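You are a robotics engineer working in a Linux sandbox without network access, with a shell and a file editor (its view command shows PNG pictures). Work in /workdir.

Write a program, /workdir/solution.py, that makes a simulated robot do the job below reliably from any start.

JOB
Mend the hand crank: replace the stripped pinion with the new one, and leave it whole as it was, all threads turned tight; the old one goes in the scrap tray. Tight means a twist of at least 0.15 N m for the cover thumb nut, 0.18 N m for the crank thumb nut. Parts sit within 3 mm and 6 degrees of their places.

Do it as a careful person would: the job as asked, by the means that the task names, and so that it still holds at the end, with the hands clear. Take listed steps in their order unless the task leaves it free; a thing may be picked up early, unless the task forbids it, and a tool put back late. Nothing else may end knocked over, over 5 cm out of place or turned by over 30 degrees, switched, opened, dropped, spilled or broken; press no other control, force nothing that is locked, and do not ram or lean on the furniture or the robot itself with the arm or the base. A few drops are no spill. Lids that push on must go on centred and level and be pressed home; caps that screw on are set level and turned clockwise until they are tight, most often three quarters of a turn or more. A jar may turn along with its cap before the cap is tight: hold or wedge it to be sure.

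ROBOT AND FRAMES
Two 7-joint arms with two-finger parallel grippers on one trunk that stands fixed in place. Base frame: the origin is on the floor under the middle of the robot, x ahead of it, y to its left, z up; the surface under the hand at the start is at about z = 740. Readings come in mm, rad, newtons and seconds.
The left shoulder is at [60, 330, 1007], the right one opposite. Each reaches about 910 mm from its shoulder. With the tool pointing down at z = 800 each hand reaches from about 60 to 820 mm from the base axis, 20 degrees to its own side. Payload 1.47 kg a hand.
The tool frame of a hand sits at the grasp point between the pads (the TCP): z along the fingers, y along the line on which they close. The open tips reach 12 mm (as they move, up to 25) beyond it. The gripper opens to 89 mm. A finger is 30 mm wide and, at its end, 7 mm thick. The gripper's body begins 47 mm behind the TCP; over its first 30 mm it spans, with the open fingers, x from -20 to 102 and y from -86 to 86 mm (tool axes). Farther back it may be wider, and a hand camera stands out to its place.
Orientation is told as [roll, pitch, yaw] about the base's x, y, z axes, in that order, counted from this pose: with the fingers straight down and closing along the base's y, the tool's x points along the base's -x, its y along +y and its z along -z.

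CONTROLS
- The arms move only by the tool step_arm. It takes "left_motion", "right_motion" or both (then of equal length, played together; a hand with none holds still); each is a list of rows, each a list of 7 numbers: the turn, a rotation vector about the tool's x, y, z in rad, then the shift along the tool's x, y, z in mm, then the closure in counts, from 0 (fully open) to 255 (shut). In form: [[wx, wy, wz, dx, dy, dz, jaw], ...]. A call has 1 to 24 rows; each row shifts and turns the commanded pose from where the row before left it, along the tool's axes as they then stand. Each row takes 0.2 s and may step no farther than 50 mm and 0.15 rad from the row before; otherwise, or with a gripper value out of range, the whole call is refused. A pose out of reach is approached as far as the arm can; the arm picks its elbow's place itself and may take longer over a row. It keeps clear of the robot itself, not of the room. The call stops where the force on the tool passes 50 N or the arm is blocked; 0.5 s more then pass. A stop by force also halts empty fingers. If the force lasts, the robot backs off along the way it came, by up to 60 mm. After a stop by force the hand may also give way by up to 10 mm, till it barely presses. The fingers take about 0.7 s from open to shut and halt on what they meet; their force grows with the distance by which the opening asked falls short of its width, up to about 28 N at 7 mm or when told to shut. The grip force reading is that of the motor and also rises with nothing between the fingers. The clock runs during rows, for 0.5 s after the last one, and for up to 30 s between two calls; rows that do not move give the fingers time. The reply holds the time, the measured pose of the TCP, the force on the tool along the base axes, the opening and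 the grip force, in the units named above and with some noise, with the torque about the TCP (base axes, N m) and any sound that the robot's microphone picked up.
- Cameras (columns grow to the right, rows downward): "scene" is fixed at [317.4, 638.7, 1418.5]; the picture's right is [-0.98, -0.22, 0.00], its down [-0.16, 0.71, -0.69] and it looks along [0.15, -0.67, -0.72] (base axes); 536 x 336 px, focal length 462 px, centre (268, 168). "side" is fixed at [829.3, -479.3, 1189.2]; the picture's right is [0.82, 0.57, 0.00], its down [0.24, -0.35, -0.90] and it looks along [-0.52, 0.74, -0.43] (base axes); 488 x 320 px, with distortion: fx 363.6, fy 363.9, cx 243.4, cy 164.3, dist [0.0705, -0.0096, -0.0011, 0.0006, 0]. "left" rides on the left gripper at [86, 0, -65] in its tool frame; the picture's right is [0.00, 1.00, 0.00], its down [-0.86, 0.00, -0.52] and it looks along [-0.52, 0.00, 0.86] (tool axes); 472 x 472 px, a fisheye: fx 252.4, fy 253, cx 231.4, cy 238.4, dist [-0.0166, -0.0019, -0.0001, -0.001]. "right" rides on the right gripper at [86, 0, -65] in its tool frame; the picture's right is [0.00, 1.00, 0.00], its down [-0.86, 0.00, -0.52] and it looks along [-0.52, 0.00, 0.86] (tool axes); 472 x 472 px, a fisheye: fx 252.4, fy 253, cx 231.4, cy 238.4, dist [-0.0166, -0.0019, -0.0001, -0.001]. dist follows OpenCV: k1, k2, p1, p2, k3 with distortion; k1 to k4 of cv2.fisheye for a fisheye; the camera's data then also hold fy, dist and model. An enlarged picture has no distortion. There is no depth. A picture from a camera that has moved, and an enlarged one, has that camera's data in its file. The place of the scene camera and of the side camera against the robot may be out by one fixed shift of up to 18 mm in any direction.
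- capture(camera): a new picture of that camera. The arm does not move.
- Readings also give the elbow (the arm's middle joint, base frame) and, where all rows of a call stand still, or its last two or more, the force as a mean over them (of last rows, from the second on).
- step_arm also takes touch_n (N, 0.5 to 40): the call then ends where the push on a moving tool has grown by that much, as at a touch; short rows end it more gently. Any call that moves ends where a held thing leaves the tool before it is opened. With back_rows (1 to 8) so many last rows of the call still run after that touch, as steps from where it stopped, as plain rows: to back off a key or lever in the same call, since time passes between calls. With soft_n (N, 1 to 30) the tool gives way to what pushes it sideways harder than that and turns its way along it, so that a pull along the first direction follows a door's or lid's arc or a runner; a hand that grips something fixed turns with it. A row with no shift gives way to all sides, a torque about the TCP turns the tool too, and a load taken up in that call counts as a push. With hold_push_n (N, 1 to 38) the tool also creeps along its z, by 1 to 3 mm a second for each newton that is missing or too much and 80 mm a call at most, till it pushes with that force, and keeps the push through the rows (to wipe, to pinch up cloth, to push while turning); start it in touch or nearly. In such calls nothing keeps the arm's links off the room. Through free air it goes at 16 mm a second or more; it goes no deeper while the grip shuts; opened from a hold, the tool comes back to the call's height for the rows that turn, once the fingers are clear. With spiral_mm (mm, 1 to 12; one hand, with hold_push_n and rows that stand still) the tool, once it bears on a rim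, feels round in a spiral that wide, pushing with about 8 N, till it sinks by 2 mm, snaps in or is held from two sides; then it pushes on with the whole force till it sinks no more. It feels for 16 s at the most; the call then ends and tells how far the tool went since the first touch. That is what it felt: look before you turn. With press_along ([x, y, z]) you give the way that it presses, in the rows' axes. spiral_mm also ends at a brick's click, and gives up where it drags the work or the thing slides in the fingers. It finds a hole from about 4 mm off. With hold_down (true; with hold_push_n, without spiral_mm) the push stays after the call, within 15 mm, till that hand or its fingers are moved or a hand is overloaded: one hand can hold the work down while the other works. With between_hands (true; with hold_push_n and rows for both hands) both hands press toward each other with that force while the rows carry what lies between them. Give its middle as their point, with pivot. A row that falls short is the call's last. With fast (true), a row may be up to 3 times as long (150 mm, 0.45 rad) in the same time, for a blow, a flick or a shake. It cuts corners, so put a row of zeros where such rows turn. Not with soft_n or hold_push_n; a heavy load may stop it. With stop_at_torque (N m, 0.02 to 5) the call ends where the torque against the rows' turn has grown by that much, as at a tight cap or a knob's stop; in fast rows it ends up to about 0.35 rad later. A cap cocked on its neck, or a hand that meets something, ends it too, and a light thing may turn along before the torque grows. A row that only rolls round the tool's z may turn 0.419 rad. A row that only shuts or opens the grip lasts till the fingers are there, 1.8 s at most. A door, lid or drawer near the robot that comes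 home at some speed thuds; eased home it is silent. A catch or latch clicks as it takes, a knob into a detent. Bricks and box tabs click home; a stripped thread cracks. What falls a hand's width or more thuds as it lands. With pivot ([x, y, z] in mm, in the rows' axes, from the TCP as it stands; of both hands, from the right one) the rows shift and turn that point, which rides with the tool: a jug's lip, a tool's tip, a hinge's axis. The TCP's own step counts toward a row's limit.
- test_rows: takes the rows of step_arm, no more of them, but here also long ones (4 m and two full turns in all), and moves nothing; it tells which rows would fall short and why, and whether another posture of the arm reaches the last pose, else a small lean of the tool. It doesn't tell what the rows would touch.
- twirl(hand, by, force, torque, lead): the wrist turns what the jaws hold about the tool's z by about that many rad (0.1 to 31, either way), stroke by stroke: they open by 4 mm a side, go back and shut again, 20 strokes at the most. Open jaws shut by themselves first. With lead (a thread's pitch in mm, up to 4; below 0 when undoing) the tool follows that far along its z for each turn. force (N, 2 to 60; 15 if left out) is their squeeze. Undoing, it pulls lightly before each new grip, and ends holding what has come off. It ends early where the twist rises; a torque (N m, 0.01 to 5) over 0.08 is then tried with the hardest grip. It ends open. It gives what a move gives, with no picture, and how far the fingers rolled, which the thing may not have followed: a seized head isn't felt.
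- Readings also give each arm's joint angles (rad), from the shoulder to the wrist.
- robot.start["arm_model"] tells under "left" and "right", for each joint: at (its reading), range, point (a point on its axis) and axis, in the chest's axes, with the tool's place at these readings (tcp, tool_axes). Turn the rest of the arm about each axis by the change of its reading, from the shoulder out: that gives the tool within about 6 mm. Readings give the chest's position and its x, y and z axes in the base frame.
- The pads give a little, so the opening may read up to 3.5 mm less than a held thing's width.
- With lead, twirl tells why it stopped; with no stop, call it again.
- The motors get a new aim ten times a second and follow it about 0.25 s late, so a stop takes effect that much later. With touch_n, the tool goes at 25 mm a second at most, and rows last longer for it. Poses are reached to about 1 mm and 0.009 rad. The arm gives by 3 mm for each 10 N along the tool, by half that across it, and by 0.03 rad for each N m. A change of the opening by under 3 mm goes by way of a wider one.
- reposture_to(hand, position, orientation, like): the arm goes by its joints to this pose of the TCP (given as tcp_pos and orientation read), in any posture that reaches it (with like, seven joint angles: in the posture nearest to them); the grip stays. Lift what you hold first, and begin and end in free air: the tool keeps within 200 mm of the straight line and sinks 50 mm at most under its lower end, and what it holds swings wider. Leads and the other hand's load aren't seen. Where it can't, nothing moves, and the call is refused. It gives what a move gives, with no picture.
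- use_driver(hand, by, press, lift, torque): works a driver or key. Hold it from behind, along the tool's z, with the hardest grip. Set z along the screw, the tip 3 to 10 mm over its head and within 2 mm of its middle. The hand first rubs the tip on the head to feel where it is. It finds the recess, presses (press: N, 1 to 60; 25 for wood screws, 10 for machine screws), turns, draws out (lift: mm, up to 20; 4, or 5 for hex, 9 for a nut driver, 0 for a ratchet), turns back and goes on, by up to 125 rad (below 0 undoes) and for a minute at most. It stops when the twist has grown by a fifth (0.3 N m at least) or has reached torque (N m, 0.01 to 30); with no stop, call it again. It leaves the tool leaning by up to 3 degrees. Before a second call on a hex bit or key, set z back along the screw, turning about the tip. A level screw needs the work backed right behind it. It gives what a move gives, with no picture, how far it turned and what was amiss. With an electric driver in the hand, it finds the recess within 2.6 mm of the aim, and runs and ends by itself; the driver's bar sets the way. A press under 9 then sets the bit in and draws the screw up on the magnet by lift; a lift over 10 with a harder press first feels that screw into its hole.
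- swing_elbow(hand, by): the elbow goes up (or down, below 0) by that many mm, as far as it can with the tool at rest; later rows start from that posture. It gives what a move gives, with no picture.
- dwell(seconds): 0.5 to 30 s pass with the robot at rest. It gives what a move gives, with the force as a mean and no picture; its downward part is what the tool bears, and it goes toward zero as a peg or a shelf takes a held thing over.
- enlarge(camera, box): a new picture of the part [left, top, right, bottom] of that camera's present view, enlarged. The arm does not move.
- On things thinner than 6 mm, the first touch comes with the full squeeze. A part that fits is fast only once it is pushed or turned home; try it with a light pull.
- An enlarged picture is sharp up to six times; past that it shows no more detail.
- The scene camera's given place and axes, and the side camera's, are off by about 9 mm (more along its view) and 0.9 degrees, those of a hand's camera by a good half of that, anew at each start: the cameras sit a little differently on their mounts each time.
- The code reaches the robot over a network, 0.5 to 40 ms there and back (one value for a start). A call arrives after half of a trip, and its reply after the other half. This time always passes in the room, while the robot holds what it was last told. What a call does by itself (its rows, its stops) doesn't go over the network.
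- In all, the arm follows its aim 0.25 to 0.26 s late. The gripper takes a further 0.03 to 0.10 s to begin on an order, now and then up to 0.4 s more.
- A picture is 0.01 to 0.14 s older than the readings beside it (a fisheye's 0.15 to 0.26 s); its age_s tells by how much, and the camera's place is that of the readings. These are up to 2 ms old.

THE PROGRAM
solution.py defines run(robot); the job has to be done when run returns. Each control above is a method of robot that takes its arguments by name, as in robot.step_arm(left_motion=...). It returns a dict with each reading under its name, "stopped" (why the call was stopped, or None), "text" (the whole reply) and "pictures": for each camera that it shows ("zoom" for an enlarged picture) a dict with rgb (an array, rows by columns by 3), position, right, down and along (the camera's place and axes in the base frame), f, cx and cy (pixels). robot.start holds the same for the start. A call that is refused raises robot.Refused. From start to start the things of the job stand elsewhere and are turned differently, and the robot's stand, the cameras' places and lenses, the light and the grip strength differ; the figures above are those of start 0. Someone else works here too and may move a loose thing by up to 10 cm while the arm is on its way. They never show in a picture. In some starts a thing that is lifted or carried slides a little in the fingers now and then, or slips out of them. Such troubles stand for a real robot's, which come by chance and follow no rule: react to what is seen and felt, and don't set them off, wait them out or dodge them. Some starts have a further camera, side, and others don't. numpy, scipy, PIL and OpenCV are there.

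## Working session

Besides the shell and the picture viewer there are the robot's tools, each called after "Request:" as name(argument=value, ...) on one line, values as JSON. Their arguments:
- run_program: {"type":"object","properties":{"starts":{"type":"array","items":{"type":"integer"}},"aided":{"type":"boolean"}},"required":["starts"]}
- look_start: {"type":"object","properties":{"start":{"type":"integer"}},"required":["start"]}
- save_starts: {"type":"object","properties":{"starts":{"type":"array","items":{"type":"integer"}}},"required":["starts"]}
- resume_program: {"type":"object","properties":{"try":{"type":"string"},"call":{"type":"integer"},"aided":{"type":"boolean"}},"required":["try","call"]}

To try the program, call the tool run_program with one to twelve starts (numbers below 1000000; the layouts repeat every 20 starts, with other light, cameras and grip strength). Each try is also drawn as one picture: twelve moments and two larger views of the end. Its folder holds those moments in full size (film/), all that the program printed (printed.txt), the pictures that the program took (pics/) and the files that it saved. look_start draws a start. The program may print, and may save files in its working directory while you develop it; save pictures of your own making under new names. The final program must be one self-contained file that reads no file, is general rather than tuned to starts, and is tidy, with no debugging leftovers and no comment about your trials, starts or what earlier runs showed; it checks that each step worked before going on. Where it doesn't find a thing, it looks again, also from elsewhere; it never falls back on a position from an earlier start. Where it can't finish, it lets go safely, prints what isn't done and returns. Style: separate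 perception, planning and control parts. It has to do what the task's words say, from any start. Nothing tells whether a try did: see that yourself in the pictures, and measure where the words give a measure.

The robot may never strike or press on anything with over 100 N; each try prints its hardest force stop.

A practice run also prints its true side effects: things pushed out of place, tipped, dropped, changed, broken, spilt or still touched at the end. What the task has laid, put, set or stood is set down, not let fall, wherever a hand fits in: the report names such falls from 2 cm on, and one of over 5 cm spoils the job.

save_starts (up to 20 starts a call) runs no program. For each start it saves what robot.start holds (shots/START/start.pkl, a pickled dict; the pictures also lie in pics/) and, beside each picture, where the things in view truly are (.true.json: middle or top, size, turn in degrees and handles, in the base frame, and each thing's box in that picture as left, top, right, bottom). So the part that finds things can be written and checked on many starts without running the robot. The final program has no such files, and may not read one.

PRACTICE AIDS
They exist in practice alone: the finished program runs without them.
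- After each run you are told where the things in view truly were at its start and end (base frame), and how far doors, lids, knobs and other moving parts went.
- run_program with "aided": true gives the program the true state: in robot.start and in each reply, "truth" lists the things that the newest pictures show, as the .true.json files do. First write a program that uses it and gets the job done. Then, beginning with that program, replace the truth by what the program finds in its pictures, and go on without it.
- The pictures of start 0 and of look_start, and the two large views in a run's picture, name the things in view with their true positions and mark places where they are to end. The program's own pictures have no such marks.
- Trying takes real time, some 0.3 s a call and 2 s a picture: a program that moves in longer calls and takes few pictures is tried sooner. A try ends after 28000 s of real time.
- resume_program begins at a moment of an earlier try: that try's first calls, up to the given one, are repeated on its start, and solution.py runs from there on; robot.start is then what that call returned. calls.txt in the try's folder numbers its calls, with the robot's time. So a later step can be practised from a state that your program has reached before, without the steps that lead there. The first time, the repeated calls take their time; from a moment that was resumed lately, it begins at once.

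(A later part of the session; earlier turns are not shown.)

```bash
cd /workdir && cat src/p5_hand*; sed -n 1,260p src/p6_work.py
```

```text
# ================================================================ control

class Lost(Failure):
    """A part is not where it should be."""


class Hand:
    """An arm and its gripper. The hand's frame has x toward the camera and z up the arm."""
    TO_TOOL = np.array([1, -1, -1, 1, -1, -1])

    def __init__(self, robot, side):
        self.robot, self.side = robot, side
        self.sense = 1 if side == "left" else -1
        self.reply = robot.start
        self.jaw = 0.0
        self.load_width = None
        self.still = True
        self.sync()

    def read(self, name):
        return self.reply[f"{self.side}_{name}"]

    @property
    def pose(self):
        axes = Rotation.from_euler("xyz", self.read("orientation")).as_matrix()
        return frame(self.read("tcp_pos"), axes * [-1, -1, 1])

    @property
    def opening(self):
        return self.read("grip_width")

    def sync(self):
        """Take the measured pose for the commanded one."""
        self.aim, self.doubt = self.pose, np.ones(2)

    def call(self, name, **arguments):
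        self.reply = getattr(self.robot, name)(**arguments)
        self.still = name == "dwell"
        if self.load_width and self.opening < self.load_width - 8:
            self.load_width = None
            self.sync()
            raise Lost("a part slipped out of the fingers")
        return self.reply["stopped"]

    def settle(self):
        if not self.still:
            self.call("dwell", seconds=0.5)

    def play(self, poses, **options):
        """Follow some poses from the first, which is the commanded one. Gives why it stopped, if it did."""
        steps = [np.linalg.inv(a) @ b for a, b in zip(poses, poses[1:])]
        motions = [np.r_[Rotation.from_matrix(step[:3, :3]).as_rotvec(), step[:3, 3]] for step in steps]
        rows = [[*(motion * self.TO_TOOL).round(7).tolist(), self.jaw] for motion in motions]
        self.aim = poses[-1]
        for first in range(0, len(rows), 24):
            if self.call("step_arm", **{f"{self.side}_motion": rows[first:first + 24]}, **options):
                return self.reply["stopped"]
        return None

    def turn_to(self, goal):
        """The turn about the vertical to a pose that keeps the wrist within its range."""
        start, end = (azimuth(apply(pose, WRIST), self.side) for pose in (self.aim, goal))
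        return wrap(yaw_of(goal) - end) - wrap(yaw_of(self.aim) - start) + wrap(end - start)

    def way_to(self, goal, step):
        turn = self.turn_to(goal)
        angle = abs(turn) + np.arccos(np.clip(goal[:3, 2] @ self.aim[:3, 2], -1, 1))
        length = np.linalg.norm(goal[:3, 3] - self.aim[:3, 3])
        return sweep(self.aim, goal, turn, int(max(length / step, angle / 0.14)) + 1)

    def follow(self, way):
        """Go along some poses through free air. Tells whether it got to the last."""
        if self.play([self.aim, *way[1:]]):
            self.sync()
            return False
        return self._track(np.linalg.norm(way[-1][:3, 3] - way[0][:3, 3]), 1.5)

    def move(self, goal):
        return np.allclose(goal, self.aim, atol=[0.02, 0.02, 0.02, 2]) or self.follow(self.way_to(goal, 40.0))

    def feel(self, goal, force=4.0, step=4.0):
        """Go slowly to a pose, but only as far as a touch. Tells whether it got there."""
        length = np.linalg.norm(goal[:3, 3] - self.aim[:3, 3])
        if not self.play(self.way_to(goal, step), touch_n=force):
            return self._track(length, 0.15)
        if distance(self.pose[:3, 3], goal[:3, 3]) < 2:
            self.aim = raised(goal, self.pose[2, 3] - goal[2, 3])
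        else:
            self.sync()
        return False

    def _track(self, length, noise):
        """Improve the estimate of the commanded pose by a reading, which scatters round it."""
        shift = self.pose[:3, 3] - self.aim[:3, 3]
        lean = Rotation.from_matrix(self.pose[:3, :3] @ self.aim[:3, :3].T).as_rotvec()
        if np.linalg.norm(shift) > 8 or np.linalg.norm(lean) > 0.04:
            self.sync()
            return False
        self.doubt += [0.02 + (0.003 * length) ** 2, 0.03]
        gain = self.doubt / (self.doubt + [noise, 1.0])
        self.doubt *= 1 - gain
        self.aim = frame(self.aim[:3, 3] + gain[0] * shift,
                         Rotation.from_rotvec(gain[1] * lean).as_matrix() @ self.aim[:3, :3])
        return True

    def set_opening(self, opening):
        self.load_width = None
        if closure(opening) != self.jaw:
            self.jaw = closure(opening)
            self.play([self.aim, self.aim])

    def grip(self, width):
        """Shut the fingers. Tells whether they hold something of that width."""
        self.set_opening(0)
        if abs(self.opening - width) < 3:
            self.load_width = self.opening
        return self.load_width is not None

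    def roll(self, angle, lead=0.0, axis=None, step=0.415, **options):
        """Turn anticlockwise about an upright axis, by default the hand's, following a thread of that lead."""
        count = int(abs(angle) / step) + 1
        pivot = self.aim if axis is None else frame(axis)
        turn = upright([0, 0, lead * angle / count / (2 * np.pi)], angle / count)
        poses = [pivot @ np.linalg.matrix_power(turn, k) @ np.linalg.inv(pivot) @ self.aim for k in range(count + 1)]
        stopped = self.play(poses, fast=bool(lead) and step > 0.15, **options)
        if stopped:
            self.sync()
        return stopped

    def reposture(self, goal):
        """Go to a pose in the posture with the elbow over the line from the shoulder to the hand."""
        bearing = float(azimuth(goal[:3, 3], self.side))
        wrist = float(wrap(yaw_of(goal) - bearing))
        angles = Rotation.from_matrix(goal[:3, :3] * [-1, -1, 1]).as_euler("xyz")
        with suppress(self.robot.Refused):
            self.call("reposture_to", hand=self.side, position=goal[:3, 3].tolist(), orientation=angles.tolist(),
                      like=[-self.sense * bearing, 0.3, 0.0, 1.7, 0.0, 1.3, self.sense * wrist])
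        self.sync()


class Eye:
    """The camera on a hand."""

    def __init__(self, hand):
        self.robot, self.hand = hand.robot, hand
        self.lens = hand.robot.start["pictures"][hand.side]
        self.place = np.linalg.inv(hand.pose) @ camera_pose(self.lens)
        self.mount = np.eye(4)

    def shift(self, rise):
        """Take the camera to sit so much farther up the arm."""
        self.mount = np.linalg.inv(self.place) @ raised(self.place @ self.mount, rise)

    def wide(self):
        self.hand.settle()
        return self._view(self.robot.capture(camera=self.hand.side)["pictures"][self.hand.side])

    def close(self, points, margin):
        """An enlarged view of those points that are in sight, with a margin round them."""
        self.hand.settle()
        camera = self.hand.pose @ self.place @ self.mount
        size = np.array(np.shape(self.lens["rgb"])[1::-1])
        pixels = project(self.lens, camera, points)
        shown = np.linalg.norm(pixels - size / 2, axis=1) < 0.42 * size[0]
        shown &= ~behind_hand(self.hand.pose, self.hand.opening, camera[:3, 3], points)
        if not shown.any():
            return self.wide()
        margin *= self.lens["f"] / np.linalg.norm(points[shown] - camera[:3, 3], axis=1).mean()
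        low, high = pixels[shown].min(axis=0) - margin, pixels[shown].max(axis=0) + margin
        half = np.clip((high - low) / 2, 40, size / 2)
        middle = np.clip((low + high) / 2, half, size - half)
        corners = np.r_[middle - half, middle + half].round().astype(int).tolist()
        return self._view(self.robot.enlarge(camera=self.hand.side, box=corners)["pictures"]["zoom"])

    def _view(self, picture):
        return View(picture, self.mount, self.hand.pose, self.hand.opening)


class Mover:
    """Takes the hand and its load about over the bench."""
    WAYPOINT, HOME = upright(SHOULDER + [450, -140, 0]), upright(SHOULDER + [410, -20, 0])

    def __init__(self, hand, bench):
        self.hand, self.bench = hand, bench
        self.part = self.hold = None

    @property
    def yaw(self):
        return yaw_of(self.hand.aim)

    def pass_over(self, goal):
        """Go over everything to a pose, or to as little above it as is safe. Tells whether it got there."""
        hand, relief = self.hand, Relief(self.bench.obstacles(), self.bench.floor + 12)
        bulk = filling(hand_boxes(hand.opening))
        if self.part:
            bulk = np.vstack([bulk, apply(self.hold, self.part.shape.solid.skin)])
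        goal = relief.over(goal, bulk)
        way = relief.route(hand.way_to(goal, 25.0), bulk, 25.0)
        return hand.move(way[0]) and hand.follow(way) and hand.move(goal)

    def travel(self, goal):
        if not self.pass_over(goal) and not self.pass_over(goal):
            self.straighten()
            if not self.pass_over(goal):
                raise Failure("the arm can't get to where it is needed")

    def rise(self, height):
        """Go straight up till the hand is at least so high over the mat."""
        self.hand.move(raised(self.hand.aim, max(self.bench.floor + height - self.hand.aim[2, 3], 0)))

    def retreat(self, by=24.0):
        self.hand.feel(backed_off(self.hand.aim, by), force=10, step=8.0)

    def straighten(self):
        """Bring the arm back to its plain posture, high over the mat."""
        self.rise(150)
        self.hand.move(self.WAYPOINT)
        self.hand.reposture(self.HOME)

    def keep_posture(self):
        if abs(self.hand.read("joint angles")[2]) > 0.7:
            self.straighten()


class Scout(Mover):
    """Goes and looks, and keeps what is known of the bench up to date."""

    def __init__(self, hand, bench):
        super().__init__(hand, bench)
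        self.eye = Eye(hand)

    def see(self, points=None, margin=0.0):
        """A view, enlarged on some points if given, without what the hand's load hides."""
        view = self.eye.wide() if points is None else self.eye.close(points, margin)
        if self.part:
            view.block(apply(view.hand @ self.hold, self.part.shape.solid.skin))
        return view

    def survey(self):
        """Two views from high up that take in the whole mat."""
        bench, views = self.bench, []
        middle = (bench.low + bench.high) / 2
        for aside in sorted((-170, 170), key=lambda y: abs(middle[1] + y - self.hand.aim[1, 3])):
            self.travel(viewpoint(at_height(middle + [50, aside], bench.floor), 0.0, 320))
            views.append(self.see())
        return views

    def chart(self, views, height=6.0):
        bench = self.bench
        return Chart(views, at_height((bench.low + bench.high) / 2, bench.floor + height), 480, bench.colour)

    def find_crank(self, views):
        """Where the crank roughly stands, by its edges within the large patches on the mat."""
        bench = self.bench
        for blob in self.chart(views).things(bench.low + 6, bench.high - 6)[:3]:
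            if blob.area < 6000:
                break
            middle = at_height(blob.points.mean(axis=0), bench.floor)
            self.travel(viewpoint(middle, 0.0, 280))
            view = self.see(np.array([middle + [0, 0, 30]]), 115)
            pose, score = search(view, bench.crank_edges(), upright(middle), 60, np.radians(np.arange(0, 360, 4)), 2.0)
            if score > 0.3:
                bench.body = pose
                return
        raise Failure("the crank is not to be seen")

    def calibrate(self):
        """Find the camera's mounting error and the mat's height from views all round the crank."""
        bench, views, poses = self.bench, [], []
        edges, middle = bench.crank_edges(), apply(bench.body, [18, 0, 50])
        for turn, pitch, ahead in ((1.5, 0, 0), (0.7, 0.3, 70), (0, -0.45, 0), (-0.7, 0, 90), (-1.5, 0, 0)):
            self.travel(looking_at(middle, azimuth(middle) + turn, 175 - 55 * pitch, ahead, pitch))
            view = self.see(apply(bench.body, edges.points), 12)
            pose = max((search(view, edges, raised(bench.body, dz), 18, np.radians([-4, -2, 0, 2, 4]))
                        for dz in (-8, 0, 8)), key=itemgetter(1))[0]
            pose = refine(view, edges, pose, (X, Y, Z, YAW), reaches=(2.0, 1.2))[0]
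            pose, share = refine(view, edges, pose, range(6))
            if share > 0.45:
                views.append(view)
                poses.append(pose)
        if len(views) < 4:
            raise Failure("the crank is not to be made out")
        mount, pose, share = calibrate(views, poses, edges)
        if share < 0.5:
            raise Failure("the views of the crank don't agree")
        self.eye.mount, bench.body, bench.floor = mount, pose, pose[2, 3]

    def touch_off(self):
        """Touch the top of the crank thumb nut with the fingertips, to tie the camera's heights to theirs."""
        bench, hand = self.bench, self.hand
        top = apply(bench.pose_of(bench.crank_nut), [0, 0, CRANK_NUT.solid.top + tip_reach(0)])
        touch = upright(top, bench.free_turn(bench.crank_nut)[0])
        hand.set_opening(0)
        self.travel(touch)
        if hand.feel(raised(touch, 6)) and not hand.feel(raised(touch, -5), 3.0, 0.7):
            rise = hand.pose[2, 3] - top[2]
            self.eye.shift(rise)
            bench.body, bench.floor = raised(bench.body, rise), bench.floor + rise
        self.retreat()

    def measure_crank(self, yaw):
        """Look down on the crank to learn exactly where it stands."""
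        bench = self.bench
        for turn in (0, 0.8, -0.8):
            edges, middle = bench.crank_edges(), apply(bench.body, [22, 0, 16])
            self.travel(viewpoint(middle, yaw + turn, 190, 0 if self.part is bench.cover else 25))
            view = self.see(apply(bench.body, edges.points), 6)
            guess = search(view, edges, bench.body, 14, np.radians(np.arange(-9, 10, 1.5)))[0]
            pose, share = max((refine(view, edges, start, (X, Y, YAW)) for start in (bench.body, guess)),
                              key=itemgetter(1))
            if share > 0.5:
                bench.body = pose
                return
            self.find_crank(self.survey())
        raise Failure("the crank is not to be made out")

    def measure_seat(self):
        """See past the held part where its seat is. Tells whether the crank is still there."""
        bench, seat = self.bench, self.part.seat
        edges = bench.crank_edges().where(lambda x, y, z: np.hypot(x - seat[0, 3], y) < 35 + 50 * (seat[0, 3] < 9))
        view = self.see(apply(bench.body, edges.points), 3)
        pose, share = refine(view, edges, bench.body, (X, Y), reaches=(1.2, 0.8, 0.5))
        if share > 0.4:
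            bench.body = pose
        return share > 0.4

    def find_tray(self):
        """Look down on the scrap tray; search the mat for it if it is not where it was."""
        bench = self.bench
        middle = at_height(bench.tray[:3, 3], bench.floor + TRAY.top)
        self.travel(viewpoint(middle, azimuth(middle), 190))
        trays = Chart([self.see()], middle, 200, bench.colour).trays(bench.low, bench.high)
        trays = trays or self.chart(self.survey(), TRAY.top).trays(bench.low, bench.high)
        if not trays:
            raise Failure("the scrap tray is not to be found")
        bench.tray = raised(trays[0].pose, -TRAY.top)

    def find(self, part, yaw):
        """Look from above at a loose part that stands about where it was, to learn exactly where."""
        shape = part.shape
        self.travel(viewpoint(part.loose[:3, 3], yaw, 140 + shape.solid.radius, 25))
        pose, share = fit_lying(self.see(apply(part.loose, shape.edges.points), 15), shape, part.loose, 12, 0.2)
        if share < 0.55:
            raise Lost(f"the {part.name} is not where it was")
        part.loose = pose

    def sight(self, shape, guess):
        """The pose of a part that is between the fingers, if it is seen there."""
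        eye = apply(np.linalg.inv(guess) @ self.hand.pose, CAMERA)
        if eye[2] < 0.4 * np.linalg.norm(eye):
            return None
        pose, share = fit_gripped(self.eye.close(apply(guess, shape.edges.points), 7), shape, guess)
        return pose if share > 0.55 else None

    def check_hold(self):
        """See how the part now sits in the fingers. Tells whether it was seen."""
        self.hand.settle()
        pose = self.sight(self.part.shape, self.hand.pose @ self.hold)
        if pose is not None:
            self.hold = np.linalg.inv(self.hand.pose) @ pose
        return pose is not None

    def strays(self, views, part=None):
        """The patches on the mat that no known thing, other than that part, accounts for."""
        bench = self.bench
        for view, (solid, pose) in product(views, bench.solids(without=part)):
            view.block_round(apply(pose, solid.skin), 6)
        clutter = cKDTree(bench.clutter[:, :2])
        return [blob for blob in self.chart(views).traces(bench.low + 6, bench.high - 6)
                if blob.area > 100 and np.mean(clutter.query(blob.points[:, :2])[0] > 8) > 0.4]

    def look_into(self, hideout, part, aside):
        """Look from four sides for a part in a hideout. Gives its likeliest pose there and how well that is seen."""
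        bench, extent, views = self.bench, part.shape.solid.extent, []
        self.keep_posture()
        for turn, ahead in ((0, 0), (1.2, 90), (0, 110), (-1.2, 90)):
            self.travel(viewpoint(hideout.middle, azimuth(hideout.place) + turn + aside, 190 + 0.7 * extent, ahead))
            views.append(self.see(np.array([hideout.middle]), hideout.reach + extent))
        return find_tumbled(views, bench.colour, part.shape, hideout, bench.solids(without=part))

    def locate(self, part, least):
        """Search for a part till it is plainly seen how it lies, or else at least so well. Gives its pose."""
        best = None, least
        for aside in (0.0, 0.6):
            for hideout in self.bench.hideouts(part, self.strays(self.survey(), part)):
                with suppress(Failure):
                    pose, merit = self.look_into(hideout, part, aside)
                    if merit > 0.62:
                        return pose
                    best = max(best, (pose, merit), key=itemgetter(1))
        if best[0] is None:
            raise Failure(f"the {part.name} is not to be found")
        return best[0]


class Fitter(Scout):
    """Takes parts and puts them where they belong."""

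    # ------------------------------------------------------------ taking

    def reach_for(self, part, yaw):
        """Bring the open fingers round a part, and see that it is between them. Gives its pose."""
        bench, hand, shape = self.bench, self.hand, part.shape
        for _ in range(4):
            grasp = bench.grasp(part, yaw)
            look = self.measure_crank if part.seated else partial(self.find, part)
            look(yaw if grasp is None else yaw_of(grasp))
            grasp = bench.grasp(part, yaw)
            if grasp is None:
                raise (Failure if part.seated else Lost)(f"the hand can't get at the {part.name}")
            hand.set_opening(shape.width + 11)
            self.travel(grasp)
            if hand.feel(raised(grasp, 8), step=8.0) and hand.feel(grasp):
                expected = bench.pose_of(part) @ shape.stance
                pose = self.sight(shape, expected)
                if pose is not None and np.linalg.norm(pose[:3, 3] - expected[:3, 3]) < 4:
                    return pose
            self.retreat()
        raise Failure(f"the fingers don't get round the {part.name}")

    def lift(self, part, pose, rise, force):
        """Lift the gripped part if it comes freely, else go back. Tells whether it came."""
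        hand, start = self.hand, self.hand.aim
        self.part, self.hold, part.held = part, np.linalg.inv(hand.pose) @ pose, True
        if hand.feel(raised(start, rise), force, force / 4):
            return True
        if hand.play(hand.way_to(start, 4.0), touch_n=20):
            hand.sync()
        self.part, self.hold, part.held = None, None, False
        return False

    def take(self, part, yaw):
        """Take up a part that stands loose or lies free on its seat."""
        hand, shape = self.hand, part.shape
        for _ in range(4):
            pose = self.reach_for(part, yaw)
```

```bash
cd /workdir && sed -n 260,611p src/p6_work.py
```

```text
            pose = self.reach_for(part, yaw)
            if hand.grip(shape.width) and self.lift(part, pose, shape.entry + 3 if part.seated else 8, 12):
                return
            hand.set_opening(shape.width + 11)
            self.retreat()
        raise Failure(f"the {part.name} can't be taken up")

    def grip_nut(self, part, expected):
        """See the nut on its thread between the open fingers, centre them and grip. Gives its pose."""
        seen = self.sight(part.shape, expected)
        pose = upright((expected if seen is None else seen)[:3, 3], self.yaw)
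        self.hand.feel(pose @ part.shape.grip)
        if not self.hand.grip(part.shape.width):
            part.loose = pose
            raise Lost(f"the {part.name} is not on its thread")
        return pose

    def turn_back(self, shape, yaw):
        """Open the fingers round a nut and roll the wrist to begin the next stroke."""
        hand = self.hand
        hand.set_opening(shape.width + 8)
        hand.roll(hand.turn_to(upright(hand.aim[:3, 3], yaw)))

    def unscrew(self, part):
        """Turn a nut off its thread and take it."""
        hand, shape = self.hand, part.shape
        low, high = self.bench.free_turn(part)
        pose = self.reach_for(part, low)
        seat = (self.bench.body @ part.seat)[2, 3]
        for _ in range(int(90 / (high - low))):
            pose = self.grip_nut(part, pose)
            turn = hand.turn_to(upright(hand.aim[:3, 3], high))
            hand.roll(turn, shape.lead)
            pose = upright(pose[:3, 3] + [0, 0, turn * shape.lead / (2 * np.pi)], self.yaw)
            if pose[2, 3] > seat + (THREAD_TURNS - 0.6) * shape.lead and self.lift(part, pose, 8, 4):
                return
            self.turn_back(shape, low)
        raise Failure(f"the {part.name} doesn't come off")

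    # ------------------------------------------------------------ putting down

    def let_go(self, loose):
        """Open the fingers; the part stays at that pose, or on its seat."""
        self.hand.set_opening(self.hand.opening + 9)
        self.part.loose, self.part.held = loose, False
        self.part = self.hold = None

    def set_down(self, place, yaw, pitch=0.0, slack=4.0):
        """Stand the held part on a place, unless something higher than the slack is there. Tells whether it did."""
        hand, part, shape = self.hand, self.part, self.part.shape
        self.travel(standing(shape, self.hold, place, yaw, pitch))
        known = self.check_hold()
        goal = clear_of_floor(standing(shape, self.hold, place, yaw, pitch), hand.opening, place[2])
        if hand.feel(raised(goal, 6), step=8.0):
            hand.feel(raised(goal, -12), 3.0, 1.2)
        if known and hand.pose[2, 3] > goal[2, 3] + slack:
            self.retreat()
            return False
        left = hand.pose @ self.hold
        self.let_go(left)
        pose = self.sight(shape, upright(at_height(left[:3, 3], place[2]), yaw_of(left)) @ shape.stance)
        self.retreat()
        if pose is None or tilt_of(pose) > 0.2 or abs(pose[2, 3] - place[2]) > 2.5:
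            raise Lost(f"the {part.name} is not seen to stand")
        part.loose = upright(at_height(pose[:3, 3], place[2]), yaw_of(pose))
        return True

    def park(self):
        """Put the held part down on the mat."""
        bench, shape = self.bench, self.part.shape
        for slack in (4.0, 4.0, 10.0, 30.0):
            place, yaw = bench.parking(shape, self.hold, self.hand.opening, self.hand.aim)
            if self.set_down(place, yaw, slack=slack):
                return
            bench.clutter = np.vstack([bench.clutter, place + [0, 0, 20]])
        raise Failure(f"the {self.part.name} can't be put down")

    def take_off(self, part):
        """Take a part off the crank, if it is still there, and put it aside."""
        if not part.seated:
            return
        if part.shape.lead:
            self.unscrew(part)
        else:
            self.take(part, yaw_of(self.bench.body))
        self.park()

    def scrap(self, part):
        """Put a part in the scrap tray."""
        bench = self.bench
        self.find_tray()
        for _ in range(5):
            if not part.held:
                self.take(part, self.yaw)
            self.set_down(*bench.scrapping(part.shape, self.hold, self.yaw))
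            self.find_tray()
            if not part.held and bench.in_tray(part.loose[:3, 3]):
                return
        raise Failure(f"the {part.name} can't be put in the tray")

    # ------------------------------------------------------------ putting on

    def press_on(self, goal):
        """Push the held part down to a pose, giving way sideways to its post. Tells whether it got there."""
        hand = self.hand
        for _ in range(3):
            before = hand.pose[2, 3]
            hand.feel(raised(hand.aim, goal[2, 3] - 3 - hand.aim[2, 3]), 6.0, 1.0)
            if hand.pose[2, 3] < goal[2, 3] + 1.5:
                return True
            if hand.pose[2, 3] > before - 0.3:
                break
            hand.sync()
            hand.feel(raised(hand.aim, 0.5))
        return False

    def slide_on(self, yaw, depth):
        """Slide the held part so far on to its post, with the hand as near to that yaw as the part allows.

        Tells whether it went on; it is not tried with a part that has slid in the fingers.
        """
        bench, hand, part = self.bench, self.hand, self.part
        for spread in (0.0, 1.2, 2.2):
            self.travel(raised(bench.placing(part, self.hold, yaw), part.shape.entry + 20))
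            if not (self.check_hold() and holds_well(part.shape, self.hold)):
                return False
            if not self.measure_seat():
                self.measure_crank(yaw)
                self.travel(raised(bench.placing(part, self.hold, yaw), part.shape.entry + 20))
            mouth = raised(bench.placing(part, self.hold, yaw), part.shape.entry)
            for angle in np.arange(5 if spread else 3) * 0.8 * np.pi:
                start = frame(spread * heading(angle)) @ mouth
                steps = ((8, 8.0), (4, 2.0), (2, 2.0)) if angle == 0 else ((2, 2.0),)
                if all(hand.feel(raised(start, rise), step=step) for rise, step in steps) \
                        and self.press_on(raised(start, -depth)):
                    return True
                hand.feel(raised(hand.aim, max(mouth[2, 3] + 3 - hand.aim[2, 3], 1)), force=15)
        return False

    def bring(self, part, yaw, depth):
        """Take a loose part and slide it on to its post; if that fails, put it down and take it anew."""
        for _ in range(4):
            self.measure_crank(yaw)
            self.take(part, yaw)
            if self.slide_on(yaw, depth):
                return
            self.park()
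        raise Failure(f"the {part.name} doesn't go on")

    def fit(self, part):
        """Put a loose part on its seat, and see it sit."""
        self.bring(part, yaw_of(self.bench.body), part.shape.entry)
        left = self.hand.pose @ self.hold
        self.let_go(None)
        pose = self.sight(part.shape, left)
        self.retreat()
        if pose is not None and not sits(part, self.bench.body, pose):
            part.loose = pose
            raise Lost(f"the {part.name} doesn't sit")

    def run_down(self, part, pose, low, high):
        """Turn a nut down its thread till it meets its seat. Gives its pose there, or where it binds."""
        shape, seat, stops = part.shape, self.bench.pose_of(part)[2, 3], 0
        for _ in range(int(90 / (high - low))):
            self.turn_back(shape, high)
            pose = self.grip_nut(part, pose)
            near = pose[2, 3] < seat + 1.5
            stopped = self.hand.roll(low - high, shape.lead, step=0.14 if near else 0.415, stop_at_torque=0.14)
            stops = stops + 1 if stopped else 0
            if stops > (0 if near else 2):
                break
        return pose

    def tighten(self, part, pose, low, high):
        """Turn a nut on in small steps till the wrist feels well over the torque asked. Tells whether it did."""
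        hand, shape = self.hand, part.shape
        for _ in range(5):
            self.turn_back(shape, high)
            pose = self.grip_nut(part, pose)
            if not sits(part, self.bench.body, pose):
                return False
            felt = [0.0] * 6
            for _ in range(int(min(high - low, 3.0) / 0.1)):
                hand.roll(-0.1)
                felt.append(hand.read("wrist_torque")[2])
                if np.mean(felt[-2:]) > shape.torque + 0.06 or np.mean(felt[-6:]) > shape.torque + 0.02:
                    return True
        return False

    def screw_on(self, part):
        """Set a loose nut on its thread and turn it tight; if it binds, take it off and begin again."""
        hand, shape = self.hand, part.shape
        for _ in range(3):
            low, high = self.bench.free_turn(part)
            self.bring(part, high, 3.5)
            pose = hand.pose @ self.hold
            with suppress(Lost):
                hand.roll(low - high, shape.lead, pose[:3, 3], stop_at_torque=0.15)
            self.let_go(None)
            pose = self.run_down(part, pose, low, high)
            tight = self.tighten(part, pose, low, high)
            hand.set_opening(shape.width + 8)
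            self.retreat()
            if tight:
                return
            part.loose = pose
            self.unscrew(part)
            self.park()
        raise Failure(f"the {part.name} doesn't turn tight")

    # ------------------------------------------------------------ setting right

    def stand_back(self):
        """Draw the hand up and away from where a part was lost."""
        hand = self.hand
        if self.part:
            pose = hand.pose @ self.hold
            self.let_go(upright(at_height(pose[:3, 3], self.bench.floor), yaw_of(pose)))
        self.retreat(40)
        self.rise(160)
        hand.set_opening(OPENINGS[-1])
        self.keep_posture()

    def rescue(self, part, tried):
        """Take a part however it lies, by a grasp unlike those tried, and put it down as upright as may be."""
        hand = self.hand
        self.keep_posture()
        for grasp, width, opening in self.bench.rescues(part):
            if any(np.allclose(grasp, other, atol=[0.25, 0.25, 0.25, 10]) for other in tried):
                continue
            tried.append(grasp)
            hand.set_opening(opening)
            if self.pass_over(backed_off(grasp, 40)):
                break
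        else:
            raise Failure(f"the hand can't get at the {part.name}")
        if hand.feel(backed_off(grasp, 40), step=8.0) and hand.feel(backed_off(grasp, 8), step=8.0):
            hand.feel(grasp, 3.0, 1.5)
            if np.linalg.norm(hand.pose[:3, 3] - grasp[:3, 3]) < 4 and hand.grip(width):
                pose = frame(hand.pose[:3, 1] * (hand.pose[:3, 1] @ (hand.pose - grasp)[:3, 3])) @ part.loose
                if self.lift(part, pose, part.shape.entry + 3, 12):
                    self.park()
                    return
        hand.set_opening(opening)
        raise Lost(f"the {part.name} was not caught")

    def recover(self, part):
        """Find a part that is not where it should be, and get it to stand on the mat where the hand can work."""
        bench, tried = self.bench, []
        for attempt in range(10):
            with suppress(Lost):
                self.stand_back()
                pose = part.loose = self.locate(part, 0.5 + 0.04 * attempt)
                stands = tilt_of(pose) < 0.25
                if not part.shape.lead and lies_on_seat(part, bench.body, pose):
                    part.loose = None
                    return
                if stands and abs(pose[2, 3] - bench.floor) < 3 and not bench.in_tray(pose[:3, 3]):
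                    part.loose = upright(at_height(pose[:3, 3], bench.floor), yaw_of(pose))
                    if bench.grasp(part, self.yaw) is not None:
                        return
                if stands and part.shape.lead and distance(pose[:3, 3], (bench.body @ part.seat)[:3, 3]) < 3:
                    part.loose = levelled(pose)
                    self.unscrew(part)
                    return self.park()
                return self.rescue(part, tried)
        raise Failure(f"the {part.name} can't be set upright")

    def give_up(self):
        """Put down what the hand holds and take it clear of everything."""
        with suppress(Failure):
            if self.part:
                self.park()
        if self.part:
            with suppress(Failure):
                self.hand.feel(raised(self.hand.aim, -200), step=8.0)
        self.hand.set_opening(self.hand.opening + 10)
        self.retreat()
        self.rise(200)


class Job:
    """The steps of the repair, in their order."""

    def __init__(self, robot):
        self.bench = Bench()
        self.fitter, self.idle_hand = Fitter(Hand(robot, "left"), self.bench), Hand(robot, "right")

    def steps(self):
        bench, fitter = self.bench, self.fitter
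        off = bench.crank_nut, bench.crank_arm, *bench.cover_nuts, bench.cover
        return [("finding the things", self.look_round),
                *((f"taking off the {part.name}", partial(self.persist, fitter.take_off, part)) for part in off),
                ("scrapping the stripped pinion", partial(self.persist, fitter.scrap, bench.old_pinion)),
                *((f"putting on the {part.name}",
                   partial(self.persist, fitter.screw_on if part.shape.lead else fitter.fit, part))
                  for part in (bench.new_pinion, *off[::-1])),
                ("checking the crank", self.inspect)]

    def persist(self, action, part):
        """Do something with a part; whenever the part gets lost, recover it and begin again."""
        for _ in range(7):
            self.fitter.keep_posture()
            with suppress(Lost):
                return action(part)
            self.fitter.recover(part)
        raise Failure(f"the {part.name} keeps getting away")

    def look_round(self):
        bench, scout, hand = self.bench, self.fitter, self.idle_hand
        rest = at_height(SHOULDERS["right"] + 330 * heading(-0.7), max(hand.pose[2, 3], 1060))
        hand.move(upright(rest, yaw_of(hand.pose) - 0.7 - azimuth(hand.pose[:3, 3], "right")))
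        scout.hand.reposture(scout.HOME)
        views = []
        for _ in range(2):
            views += scout.survey()
            chart = scout.chart(views)
            bench.colour, (bench.low, bench.high) = chart.colour, chart.mat()
        scout.find_crank(views)
        scout.calibrate()
        scout.touch_off()
        for view in views:
            view.mount = scout.eye.mount
        chart = scout.chart(views)
        bench.low, bench.high = chart.mat()
        trays = scout.chart(views[-2:], TRAY.top).trays(bench.low, bench.high)
        crank = cKDTree(apply(bench.body, BODY.skin)[:, :2])
        small = [blob for blob in chart.things(bench.low + 6, bench.high - 6)
                 if blob.area < 1500 and crank.query(blob.pose[:2, 3])[0] > 15]
        if not trays or not small:
            raise Failure("the scrap tray or the new pinion is not to be seen")
        bench.tray = raised(trays[0].pose, -TRAY.top)
        small.sort(key=lambda blob: abs(blob.size - 25).sum())
        bench.new_pinion.loose = upright(at_height(small[0].pose[:3, 3], bench.floor))
        for blob in scout.strays(views[-2:]):
            bench.clutter = np.vstack([bench.clutter, blob.points[::3] + [0, 0, 16]])

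    def inspect(self):
        self.fitter.measure_crank(yaw_of(self.bench.body))
        self.fitter.rise(200)


def run(robot):
    job = Job(robot)
    steps = job.steps()
    for done, (name, step) in enumerate(steps):
        try:
            step()
        except (Failure, robot.Refused) as failure:
            job.fitter.give_up()
            print(f"Stopped: {failure}. Not done: {'; '.join(name for name, _ in steps[done:])}.")
            return
```

```bash
cd /workdir && cat src/p3b_tumbled.py; cat t17.py; cat hooks.py
```

```text
@dataclass
class Hideout:
    """Where a lost part may be: within reach of a place on the mat, up to some rise over it, or at a likely pose."""
    place: np.ndarray
    reach: float
    rise: float
    likely: tuple = ()

    @property
    def middle(self):
        return self.place + [0, 0, 8 + self.rise / 2]


def evidence(view, colour, corner, levels, width, cell):
    """For each cell of a box, how well a view shows an edge in each of eight directions, and no mat, there."""
    half, layers = width // 2, []
    for level in range(levels):
        grid = level_grid(corner + np.array([half, half, level]) * cell, half, cell)
        edges = edge_field(view, grid)
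        layers.append([*(-(edges * np.exp(-2j * k * np.pi / 8)).real for k in range(8)),
                       -1.0 * is_mat(*view.plan(grid), colour)])
    return (100 * np.swapaxes(layers, 0, 1)).astype(np.int8)


def leans(shape):
    """Ways in which a part can lean, each with the turns about the vertical that look different."""
    for tilt in np.radians(np.arange(0, 181, 18)):
        around = int(20 * np.sin(tilt)) + 1
        for spin in [0.0] if shape.small else np.arange(around) * 2 * np.pi / around:
            count = around if shape.small else 40
            yield Rotation.from_euler("zy", [spin, tilt]).as_matrix(), np.arange(count) * 2 * np.pi / count


def search_tumbled(views, colour, shape, hideout):
    """Rough poses of a part in a hideout, the likeliest first."""
    solid, cell, place = shape.solid, 2.0 if shape.small else 3.0, hideout.place
    margin, span, levels = int(solid.extent / cell) + 2, int(hideout.reach / cell), int(hideout.rise / cell) + 2
    corner = place - np.array([span + margin, span + margin, 1]) * cell
    volumes = [evidence(view, colour, corner, levels + 2 * margin, 2 * (span + margin) + 1, cell) for view in views]
    windows = sliding_window_view(np.array(volumes), (levels, 2 * span + 1, 2 * span + 1), axis=(2, 3, 4))
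    sights = np.array([view.camera[:3, 3] - hideout.middle for view in views])
    sources, found = np.arange(128) % len(views), []
    for axes, yaws in leans(shape):
        lean = frame(-axes @ solid.middle, axes)
        lean = raised(lean, -solid.foot(lean)[2])
        edges = solid.contour(apply(np.linalg.inv(lean), [0, 0, 300]))
        picks = np.linspace(0, len(edges.points) - 1, 96).astype(int)
        points, tangents = np.vstack([edges.points[picks], solid.inner[:32]]), edges.tangents[picks]
        for yaw in yaws:
            pose = upright([0, 0, 0], yaw) @ lean
            cells = np.maximum(np.round(apply(pose, points) / cell).astype(int) + [margin, margin, 0], 0)
            along, sight = tangents @ pose[:3, :3].T, sights[sources[:96]]
            along -= along[:, 2:] / sight[:, 2:] * sight
            kinds = np.r_[np.round(np.arctan2(along[:, 1], along[:, 0]) * 8 / np.pi).astype(int) % 8, [8] * 32]
            score = windows[(sources, kinds, *cells.T[::-1])].sum(axis=0, dtype=np.int16)
            for _ in range(3):
                z, y, x = np.unravel_index(score.argmax(), score.shape)
                found.append((score[z, y, x], frame(corner + np.array([x + margin, y + margin, z]) * cell) @ pose))
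                score[:, max(y - 3, 0):y + 4, max(x - 3, 0):x + 4] = -20000
    return [pose for _, pose in sorted(found, key=itemgetter(0), reverse=True)]


def distinct(shape, poses):
    """Those of the poses that are unlike all before them."""
    marks = shape.solid.middle + ([[0, 0, 0], [0, 0, 14]] if shape.small else 45 * np.eye(3))
    kept = np.empty((0, *marks.shape))
    for pose in poses:
        if np.all(np.linalg.norm(kept - apply(pose, marks), axis=-1).max(axis=-1) > (6 if shape.small else 12)):
            kept = np.vstack([kept, [apply(pose, marks)]])
            yield pose


def contour_among(view, solid, pose, others):
    """The contour of a solid that a view shows past some other solids, and the weight of its whole contour."""
    eye = view.camera[:3, 3]
    edges = solid.contour(apply(np.linalg.inv(pose), eye))
    whole = edges.weights.sum()
    for other, at in others:
        local = np.linalg.inv(at)
        edges = edges.where(lambda *_: ~other.hides(apply(local @ pose, edges.points), apply(local, eye)))
    return edges, whole


def fit_tumbled(views, solid, pose, reaches, others):
    """Fit a solid's pose to some views. Gives it and the share of the solid's contour that they confirm."""
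    for reach in reaches:
        contours, wholes = zip(*(contour_among(view, solid, pose, others) for view in views))
        found = [(view, match_edges(view, edges, pose, reach)) for view, edges in zip(views, contours)]
        found = [(view, matches) for view, matches in found if matches]
        if len(found) < 2:
            return pose, 0.0
        pose = adjust(found, pose, range(6), frame(apply(pose, solid.middle)), reach)
    confirmed = sum(matches.share(view, pose, 0.7) * matches.sought for view, matches in found)
    return pose, confirmed / max(sum(matches.sought for _, matches in found), 0.75 * sum(wholes))


def find_tumbled(views, colour, shape, hideout, others):
    """The pose of a part that lies anyhow, on the ground or on other solids, and how far the views bear it out."""
    solid, ground = shape.solid, hideout.place[2]

    def overlap(pose):
        inner = apply(pose, solid.inner)
        return sum(other.contains(apply(np.linalg.inv(at), inner)).mean() for other, at in others)

    def fit(guess, reaches, screens=()):
        pose, share = fit_tumbled(views, solid, guess, reaches, screens)
        return pose, share - 0.08 * max(ground - solid.foot(pose)[2] - 1.5, 0) - 2 * overlap(pose)

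    def best_in(region):
        guesses = chain(region.likely, distinct(shape, search_tumbled(views, colour, shape, region)))
        guesses = (pose for pose in guesses if overlap(pose) < 0.25)
        rough = sorted((fit(guess, (4.0, 3.0, 2.0)) for guess in islice(guesses, 40)), key=itemgetter(1))
        fine = (fit(pose, (4.0, 3.0, 2.0, 2.0, 1.2), others) for pose, _ in rough[-6:])
        return max(fine, key=itemgetter(1), default=(None, 0.0))

    best = best_in(hideout)
    if 0.4 < best[1] < 0.8:
        foot = solid.foot(best[0])
        best = max(best, best_in(Hideout(at_height(foot, max(foot[2] - 3, ground)), 6.0, 6.0)), key=itemgetter(1))
    return best
exec(open('/workdir/dev.py').read())
import time
for run,name,c,tilt in(('027_start61','new pinion',[609,41,748],180),('027_start63','cover thumb nut',[612,189,747],0),('027_start78','cover thumb nut',[610,150,747],0)):
    V=views(run);d=[v for v in V.values() if 'locate' in v.tag][-1].d;b=Bench()
    for k in('body','tray','floor','colour','low','high'):setattr(b,k,d[k])
    for p,l in zip(b.parts,d['loose']):p.loose=l
    part=[p for p in b.parts if p.name==name and p.loose is not None][-1];sh=part.shape
    for t in(0,90,180):
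        R=Rotation.from_euler('x',t,degrees=True).as_matrix();part.loose=frame(c-R@sh.solid.middle,R);part.loose=raised(part.loose,740.2-sh.solid.foot(part.loose)[2])
        t0=time.time();r=list(islice(b.rescues(part),2));print(run,t,[(PP(x[0]),x[2]) for x in r],'%.1fs'%(time.time()-t0))

# ---- development hooks
import pickle as _pk, time as _tm, os as _os, json as _js, traceback as _tb, sys as _sys
CFG=_js.load(open('/workdir/cfg.json'))
np.set_printoptions(precision=2,suppress=True,linewidth=200)
_S=dict(calls=0,t=0,depth=0,views=0,truth={},stack=[])
def log(*a):
    with open('log.txt','a') as f:f.write('%6.1f #%d '%(_S['t'],_S['calls'])+' '*_S['depth']+' '.join(str(x) for x in a)+'\n')
def P(p):
    if p is None:return 'None'
    e=np.degrees(Rotation.from_matrix(p[:3,:3]).as_euler('xyz'))
    return '(%.1f %.1f %.1f | %.1f %.1f %.1f)'%(*p[:3,3],*e)
def _fmt(x):
    if isinstance(x,np.ndarray) and x.shape==(4,4):return P(x)
    if isinstance(x,Part):return x.name
    if isinstance(x,Shape):return [k for k,v in globals().items() if v is x][0]
    if isinstance(x,(float,np.floating)):return '%.2f'%x
    if isinstance(x,(tuple,list)):return '['+' '.join(_fmt(y) for y in x[:5])+']'
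    if isinstance(x,View):return 'v%d'%x.id
    if isinstance(x,(Edges,Mover,Job,Hand,Bench,Chart,Solid)) or callable(x):return ''
    if isinstance(x,np.ndarray) and x.size>6:return ''
    return str(x)[:100]
class _Proxy:
    def __init__(s,r):s._r=r;s.start=r.start;s.Refused=r.Refused
    def __getattr__(s,name):
        f=getattr(s._r,name)
        def g(**k):
            _S['calls']+=1
            try:r=f(**k)
            except s.Refused as e:log('REFUSED',name,str(e)[:300]);raise
            _S['t']=r.get('time_s',_S['t'])
            for t in r.get('truth') or []:_S['truth'][t['name']]=t
            _S['last_truth']=r.get('truth') or _S.get('last_truth')
            if name not in('capture','enlarge','dwell','test_rows'):
                h=k.get('hand') or ('left' if 'left_motion' in k else 'right');m=k.get(h+'_motion')
                o=' '.join('%s=%s'%(a[:5],b) for a,b in k.items() if 'motion' not in a and a not in('hand','like','position','orientation') and b)
                snd=[l for l in r['text'].split('\n') if (':' not in l[:24] or l.startswith(('sound','heard','micro'))) and 'joints allow' not in l and 'stopped' not in l]
                log('.',name if not m else 'r%d'%len(m),o,r[h+'_tcp_pos'],np.round(r[h+'_orientation'],2),'F',r[h+'_ft_force'],'T',r[h+'_wrist_torque'][2],'w',r[h+'_grip_width'],'j',np.round(np.array(r[h+'_joint angles'])[[0,1,2,6]],1),('STOP '+r['stopped']) if r['stopped'] else '',' '.join(snd)[:300])
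            return r
        return g
def _trace(owner,name,before=True):
    f=owner[name] if isinstance(owner,dict) else getattr(owner,name)
    def g(*a,**k):
        args=' '.join(x for x in map(_fmt,a) if x)
        if before:log('>',name,args)
        _S['depth']+=1;_S['stack'].append(name+(':'+a[1].name if len(a)>1 and isinstance(a[1],Part) else ''))
        try:r=f(*a,**k)
        except Failure as e:
            if not hasattr(e,'told'):log('!!',name,type(e).__name__,e,'in','/'.join(x.split(':')[0] for x in _S['stack']));e.told=1
            raise
        finally:_S['depth']-=1;_S['stack'].pop()
        if r is not None and not(name=='refine' and _S['stack'] and _S['stack'][-1].startswith('fit_')):log('<',name,'' if before else args[:70],'=',_fmt(r))
        return r
    if isinstance(owner,dict):owner[name]=g
    else:setattr(owner,name,g)
for _c in(Mover,Scout,Fitter):
  for _n,_f in list(vars(_c).items()):
    if callable(_f) and not _n.startswith('_') and _n not in('see','chart','retreat','travel','pass_over','rise','keep_posture','strays','sight','look_into'):_trace(_c,_n,_n not in('check_hold','grip_nut','turn_back','let_go','measure_seat'))
_ft0=find_tumbled
def find_tumbled(views,colour,shape,h,others):
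    nm=_S['stack'][-1].split(':')[1];ts=[t for v in views[::-1] for t in v.truth or [] if t['name']==nm]
    with open('tumbled.pkl','ab') as f:_pk.dump(dict(ids=[v.id for v in views],part=nm,place=h.place,reach=h.reach,rise=h.rise,likely=h.likely,others=[([k for k,v in globals().items() if k.isupper() and(v is s or getattr(v,'solid',0) is s and isinstance(v,Shape))][0],p) for s,p in others]),f)
    r=_ft0(views,colour,shape,h,others);e=''
    if ts and r[0] is not None:
        m=apply(r[0],shape.solid.middle);t=min(ts,key=lambda t:np.linalg.norm(m-t['centre']));e='err %.0f tilt %.0f/%s z%.0f'%(np.linalg.norm(m-t['centre']),np.degrees(tilt_of(r[0])),t.get('tilt'),t['centre'][2]-h.place[2])
    log('< find_tumbled v%d'%views[0].id,_fmt(shape),h.place[:2].round(0),'H%.0f'%h.rise,'m=%.2f'%r[1],e,'=',_fmt(r[0]));return r
for _n in('refine','fit_gripped','fit_lying','calibrate'):_trace(globals(),_n,False)
for _n in('parking','free_turn','scrapping'):_trace(Bench,_n,False)
_view0=Eye._view
def _view(s,pic):
    v=_view0(s,pic);_S['views']+=1;v.id=_S['views'];v.truth=_S.get('last_truth');w=_S['job'].fitter;b=w.bench
    d=dict(pic);d['rgb']=cv2.imencode('.jpg',np.asarray(pic['rgb']),[1,97,cv2.IMWRITE_JPEG_SAMPLING_FACTOR,cv2.IMWRITE_JPEG_SAMPLING_FACTOR_444])[1]
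    with open('views.pkl','ab') as f:_pk.dump(dict(id=v.id,picture=d,mount=s.mount,hand=v.hand,opening=v.opening,stack=list(_S['stack']),step=_S.get('step'),body=b.body,tray=b.tray,floor=b.floor,hold=w.hold,part=w.part and w.part.name,loose=[p.loose for p in b.parts],held=[p.held for p in b.parts],truth=_S.get('last_truth'),colour=b.colour,low=b.low,high=b.high,clutter=b.clutter),f)
    return v
Eye._view=_view
def _state(job):
    b=job.bench;w=job.fitter
    return dict(bench={k:v for k,v in vars(b).items() if not isinstance(v,(Part,list))},parts=[{k:v for k,v in vars(p).items() if k!='shape'} for p in b.parts],
        hand={k:v for k,v in vars(w.hand).items() if k not in('robot','reply')},reply={k:v for k,v in w.hand.reply.items() if k!='pictures'},eye={k:v for k,v in vars(w.eye).items() if k not in('robot','hand')},calls=_S['calls'],views=_S['views'])
_steps0=Job.steps
def _steps(job):
    _S['job']=job;out=[]
    for i,(n,f) in enumerate(_steps0(job)):
        def g(i=i,n=n,f=f):
            _S['step']=i;log('=====',i,n,'cpu %.0f'%_tm.process_time());_pk.dump(_state(job),open('ck%d.pkl'%i,'wb'));f()
        out.append((n,g))
    if CFG.get('exp'):
        def e():
            _S['step']=99;exec(open('/workdir/'+CFG['exp']).read(),dict(globals(),job=job))
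        return out[_S.get('first',0):CFG.get('last',0)]+[('exp',e)]
    return out[_S.get('first',0):CFG.get('last',99)]
Job.steps=_steps
_init0=Job.__init__
def _init(job,robot):
    ck=None
    if 'left' not in robot.start.get('pictures',{}) or robot.start.get('time_s',1)>0:
        for d,i in CFG.get('resume',[]):
            c=_pk.load(open('/workdir/runs/%s/ck%d.pkl'%(d,i),'rb'))
            if _os.getcwd().endswith('_'+d.split('_')[1]):ck=c;_S['first']=i
        robot.start=dict(ck['reply'],pictures={'left':ck['eye']['lens']})
    _init0(job,robot)
    if ck:
        w=job.fitter;vars(job.bench).update(ck['bench']);_S['calls']=ck['calls'];_S['views']=ck['views']
        for p,d in zip(job.bench.parts,ck['parts']):vars(p).update(d)
        vars(w.hand).update(ck['hand']);vars(w.eye).update(ck['eye'])
Job.__init__=_init
if CFG.get('chaos'):
    _rng=np.random.default_rng(int(_os.getcwd().split('start')[-1])+CFG.get('seed',0)) if 'start' in _os.getcwd() else None
    _po0=Mover.pass_over;_follow0=Hand.follow;_done=set()
    def _po(w,goal):
        if w.part and _S['step'] not in _done and _S['t']<CFG.get('until',1e9):
            _done.add(_S['step'])
            if int(_os.getcwd().split('start')[-1]) in CFG.get('edge',[]):
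                if w.part.shape.small and _S['step'] in(1,4,6,7):
                    b=w.bench;h=w.hand;p=np.array([b.high[0]+_rng.uniform(14,24),np.clip(b.body[1,3]+_rng.uniform(-60,60),120,330),b.floor+_rng.uniform(28,45)])
                    g=pitched(p,azimuth(p)-2.65,_rng.choice([0,.3,.55]));g=frame(p-apply(g@w.hold,[0,0,28]))@g;_po0(w,g);h.feel(g,step=8.)
                    log('CHAOS drop',w.part.name,'edge',P(h.pose@w.hold));h.set_opening(h.opening+12);w.retreat(40);h.move(frame([-80,0,80])@h.aim);raise Lost('chaos')
            elif _rng.random()<CFG['chaos']:_S['drop']=1
        return _po0(w,goal)
    def _follow(h,way):
        if _S.get('drop') and h.load_width and distance(way[0][:3,3],way[-1][:3,3])>30:
            _S['drop']=0;w=_S['job'].fitter;k=_rng.integers(0,len(way)-1);poses=[h.aim,*way[1:]][:k+4]
            steps=[np.linalg.inv(a)@b for a,b in zip(poses,poses[1:])]
            rows=[[*(np.r_[Rotation.from_matrix(s[:3,:3]).as_rotvec(),s[:3,3]]*h.TO_TOOL).round(7).tolist(),255. if i<k else closure(h.opening+10)] for i,s in enumerate(steps)]
            log('CHAOS drop',w.part.name,'row %d/%d'%(k,len(way)-1),P(poses[k]@w.hold));h.load_width=None;h.jaw=rows[-1][-1]
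            for f in range(0,len(rows),24):h.call('step_arm',left_motion=rows[f:f+24])
            h.sync();raise Lost('chaos')
        return _follow0(h,way)
    Mover.pass_over=_po;Hand.follow=_follow
_run0=run
def run(robot):
    try:_run0(_Proxy(robot))
    except Exception:log('CRASH',_tb.format_exc());print(_tb.format_exc()[-600:])
    log('END cpu %.0f'%_tm.process_time())
```

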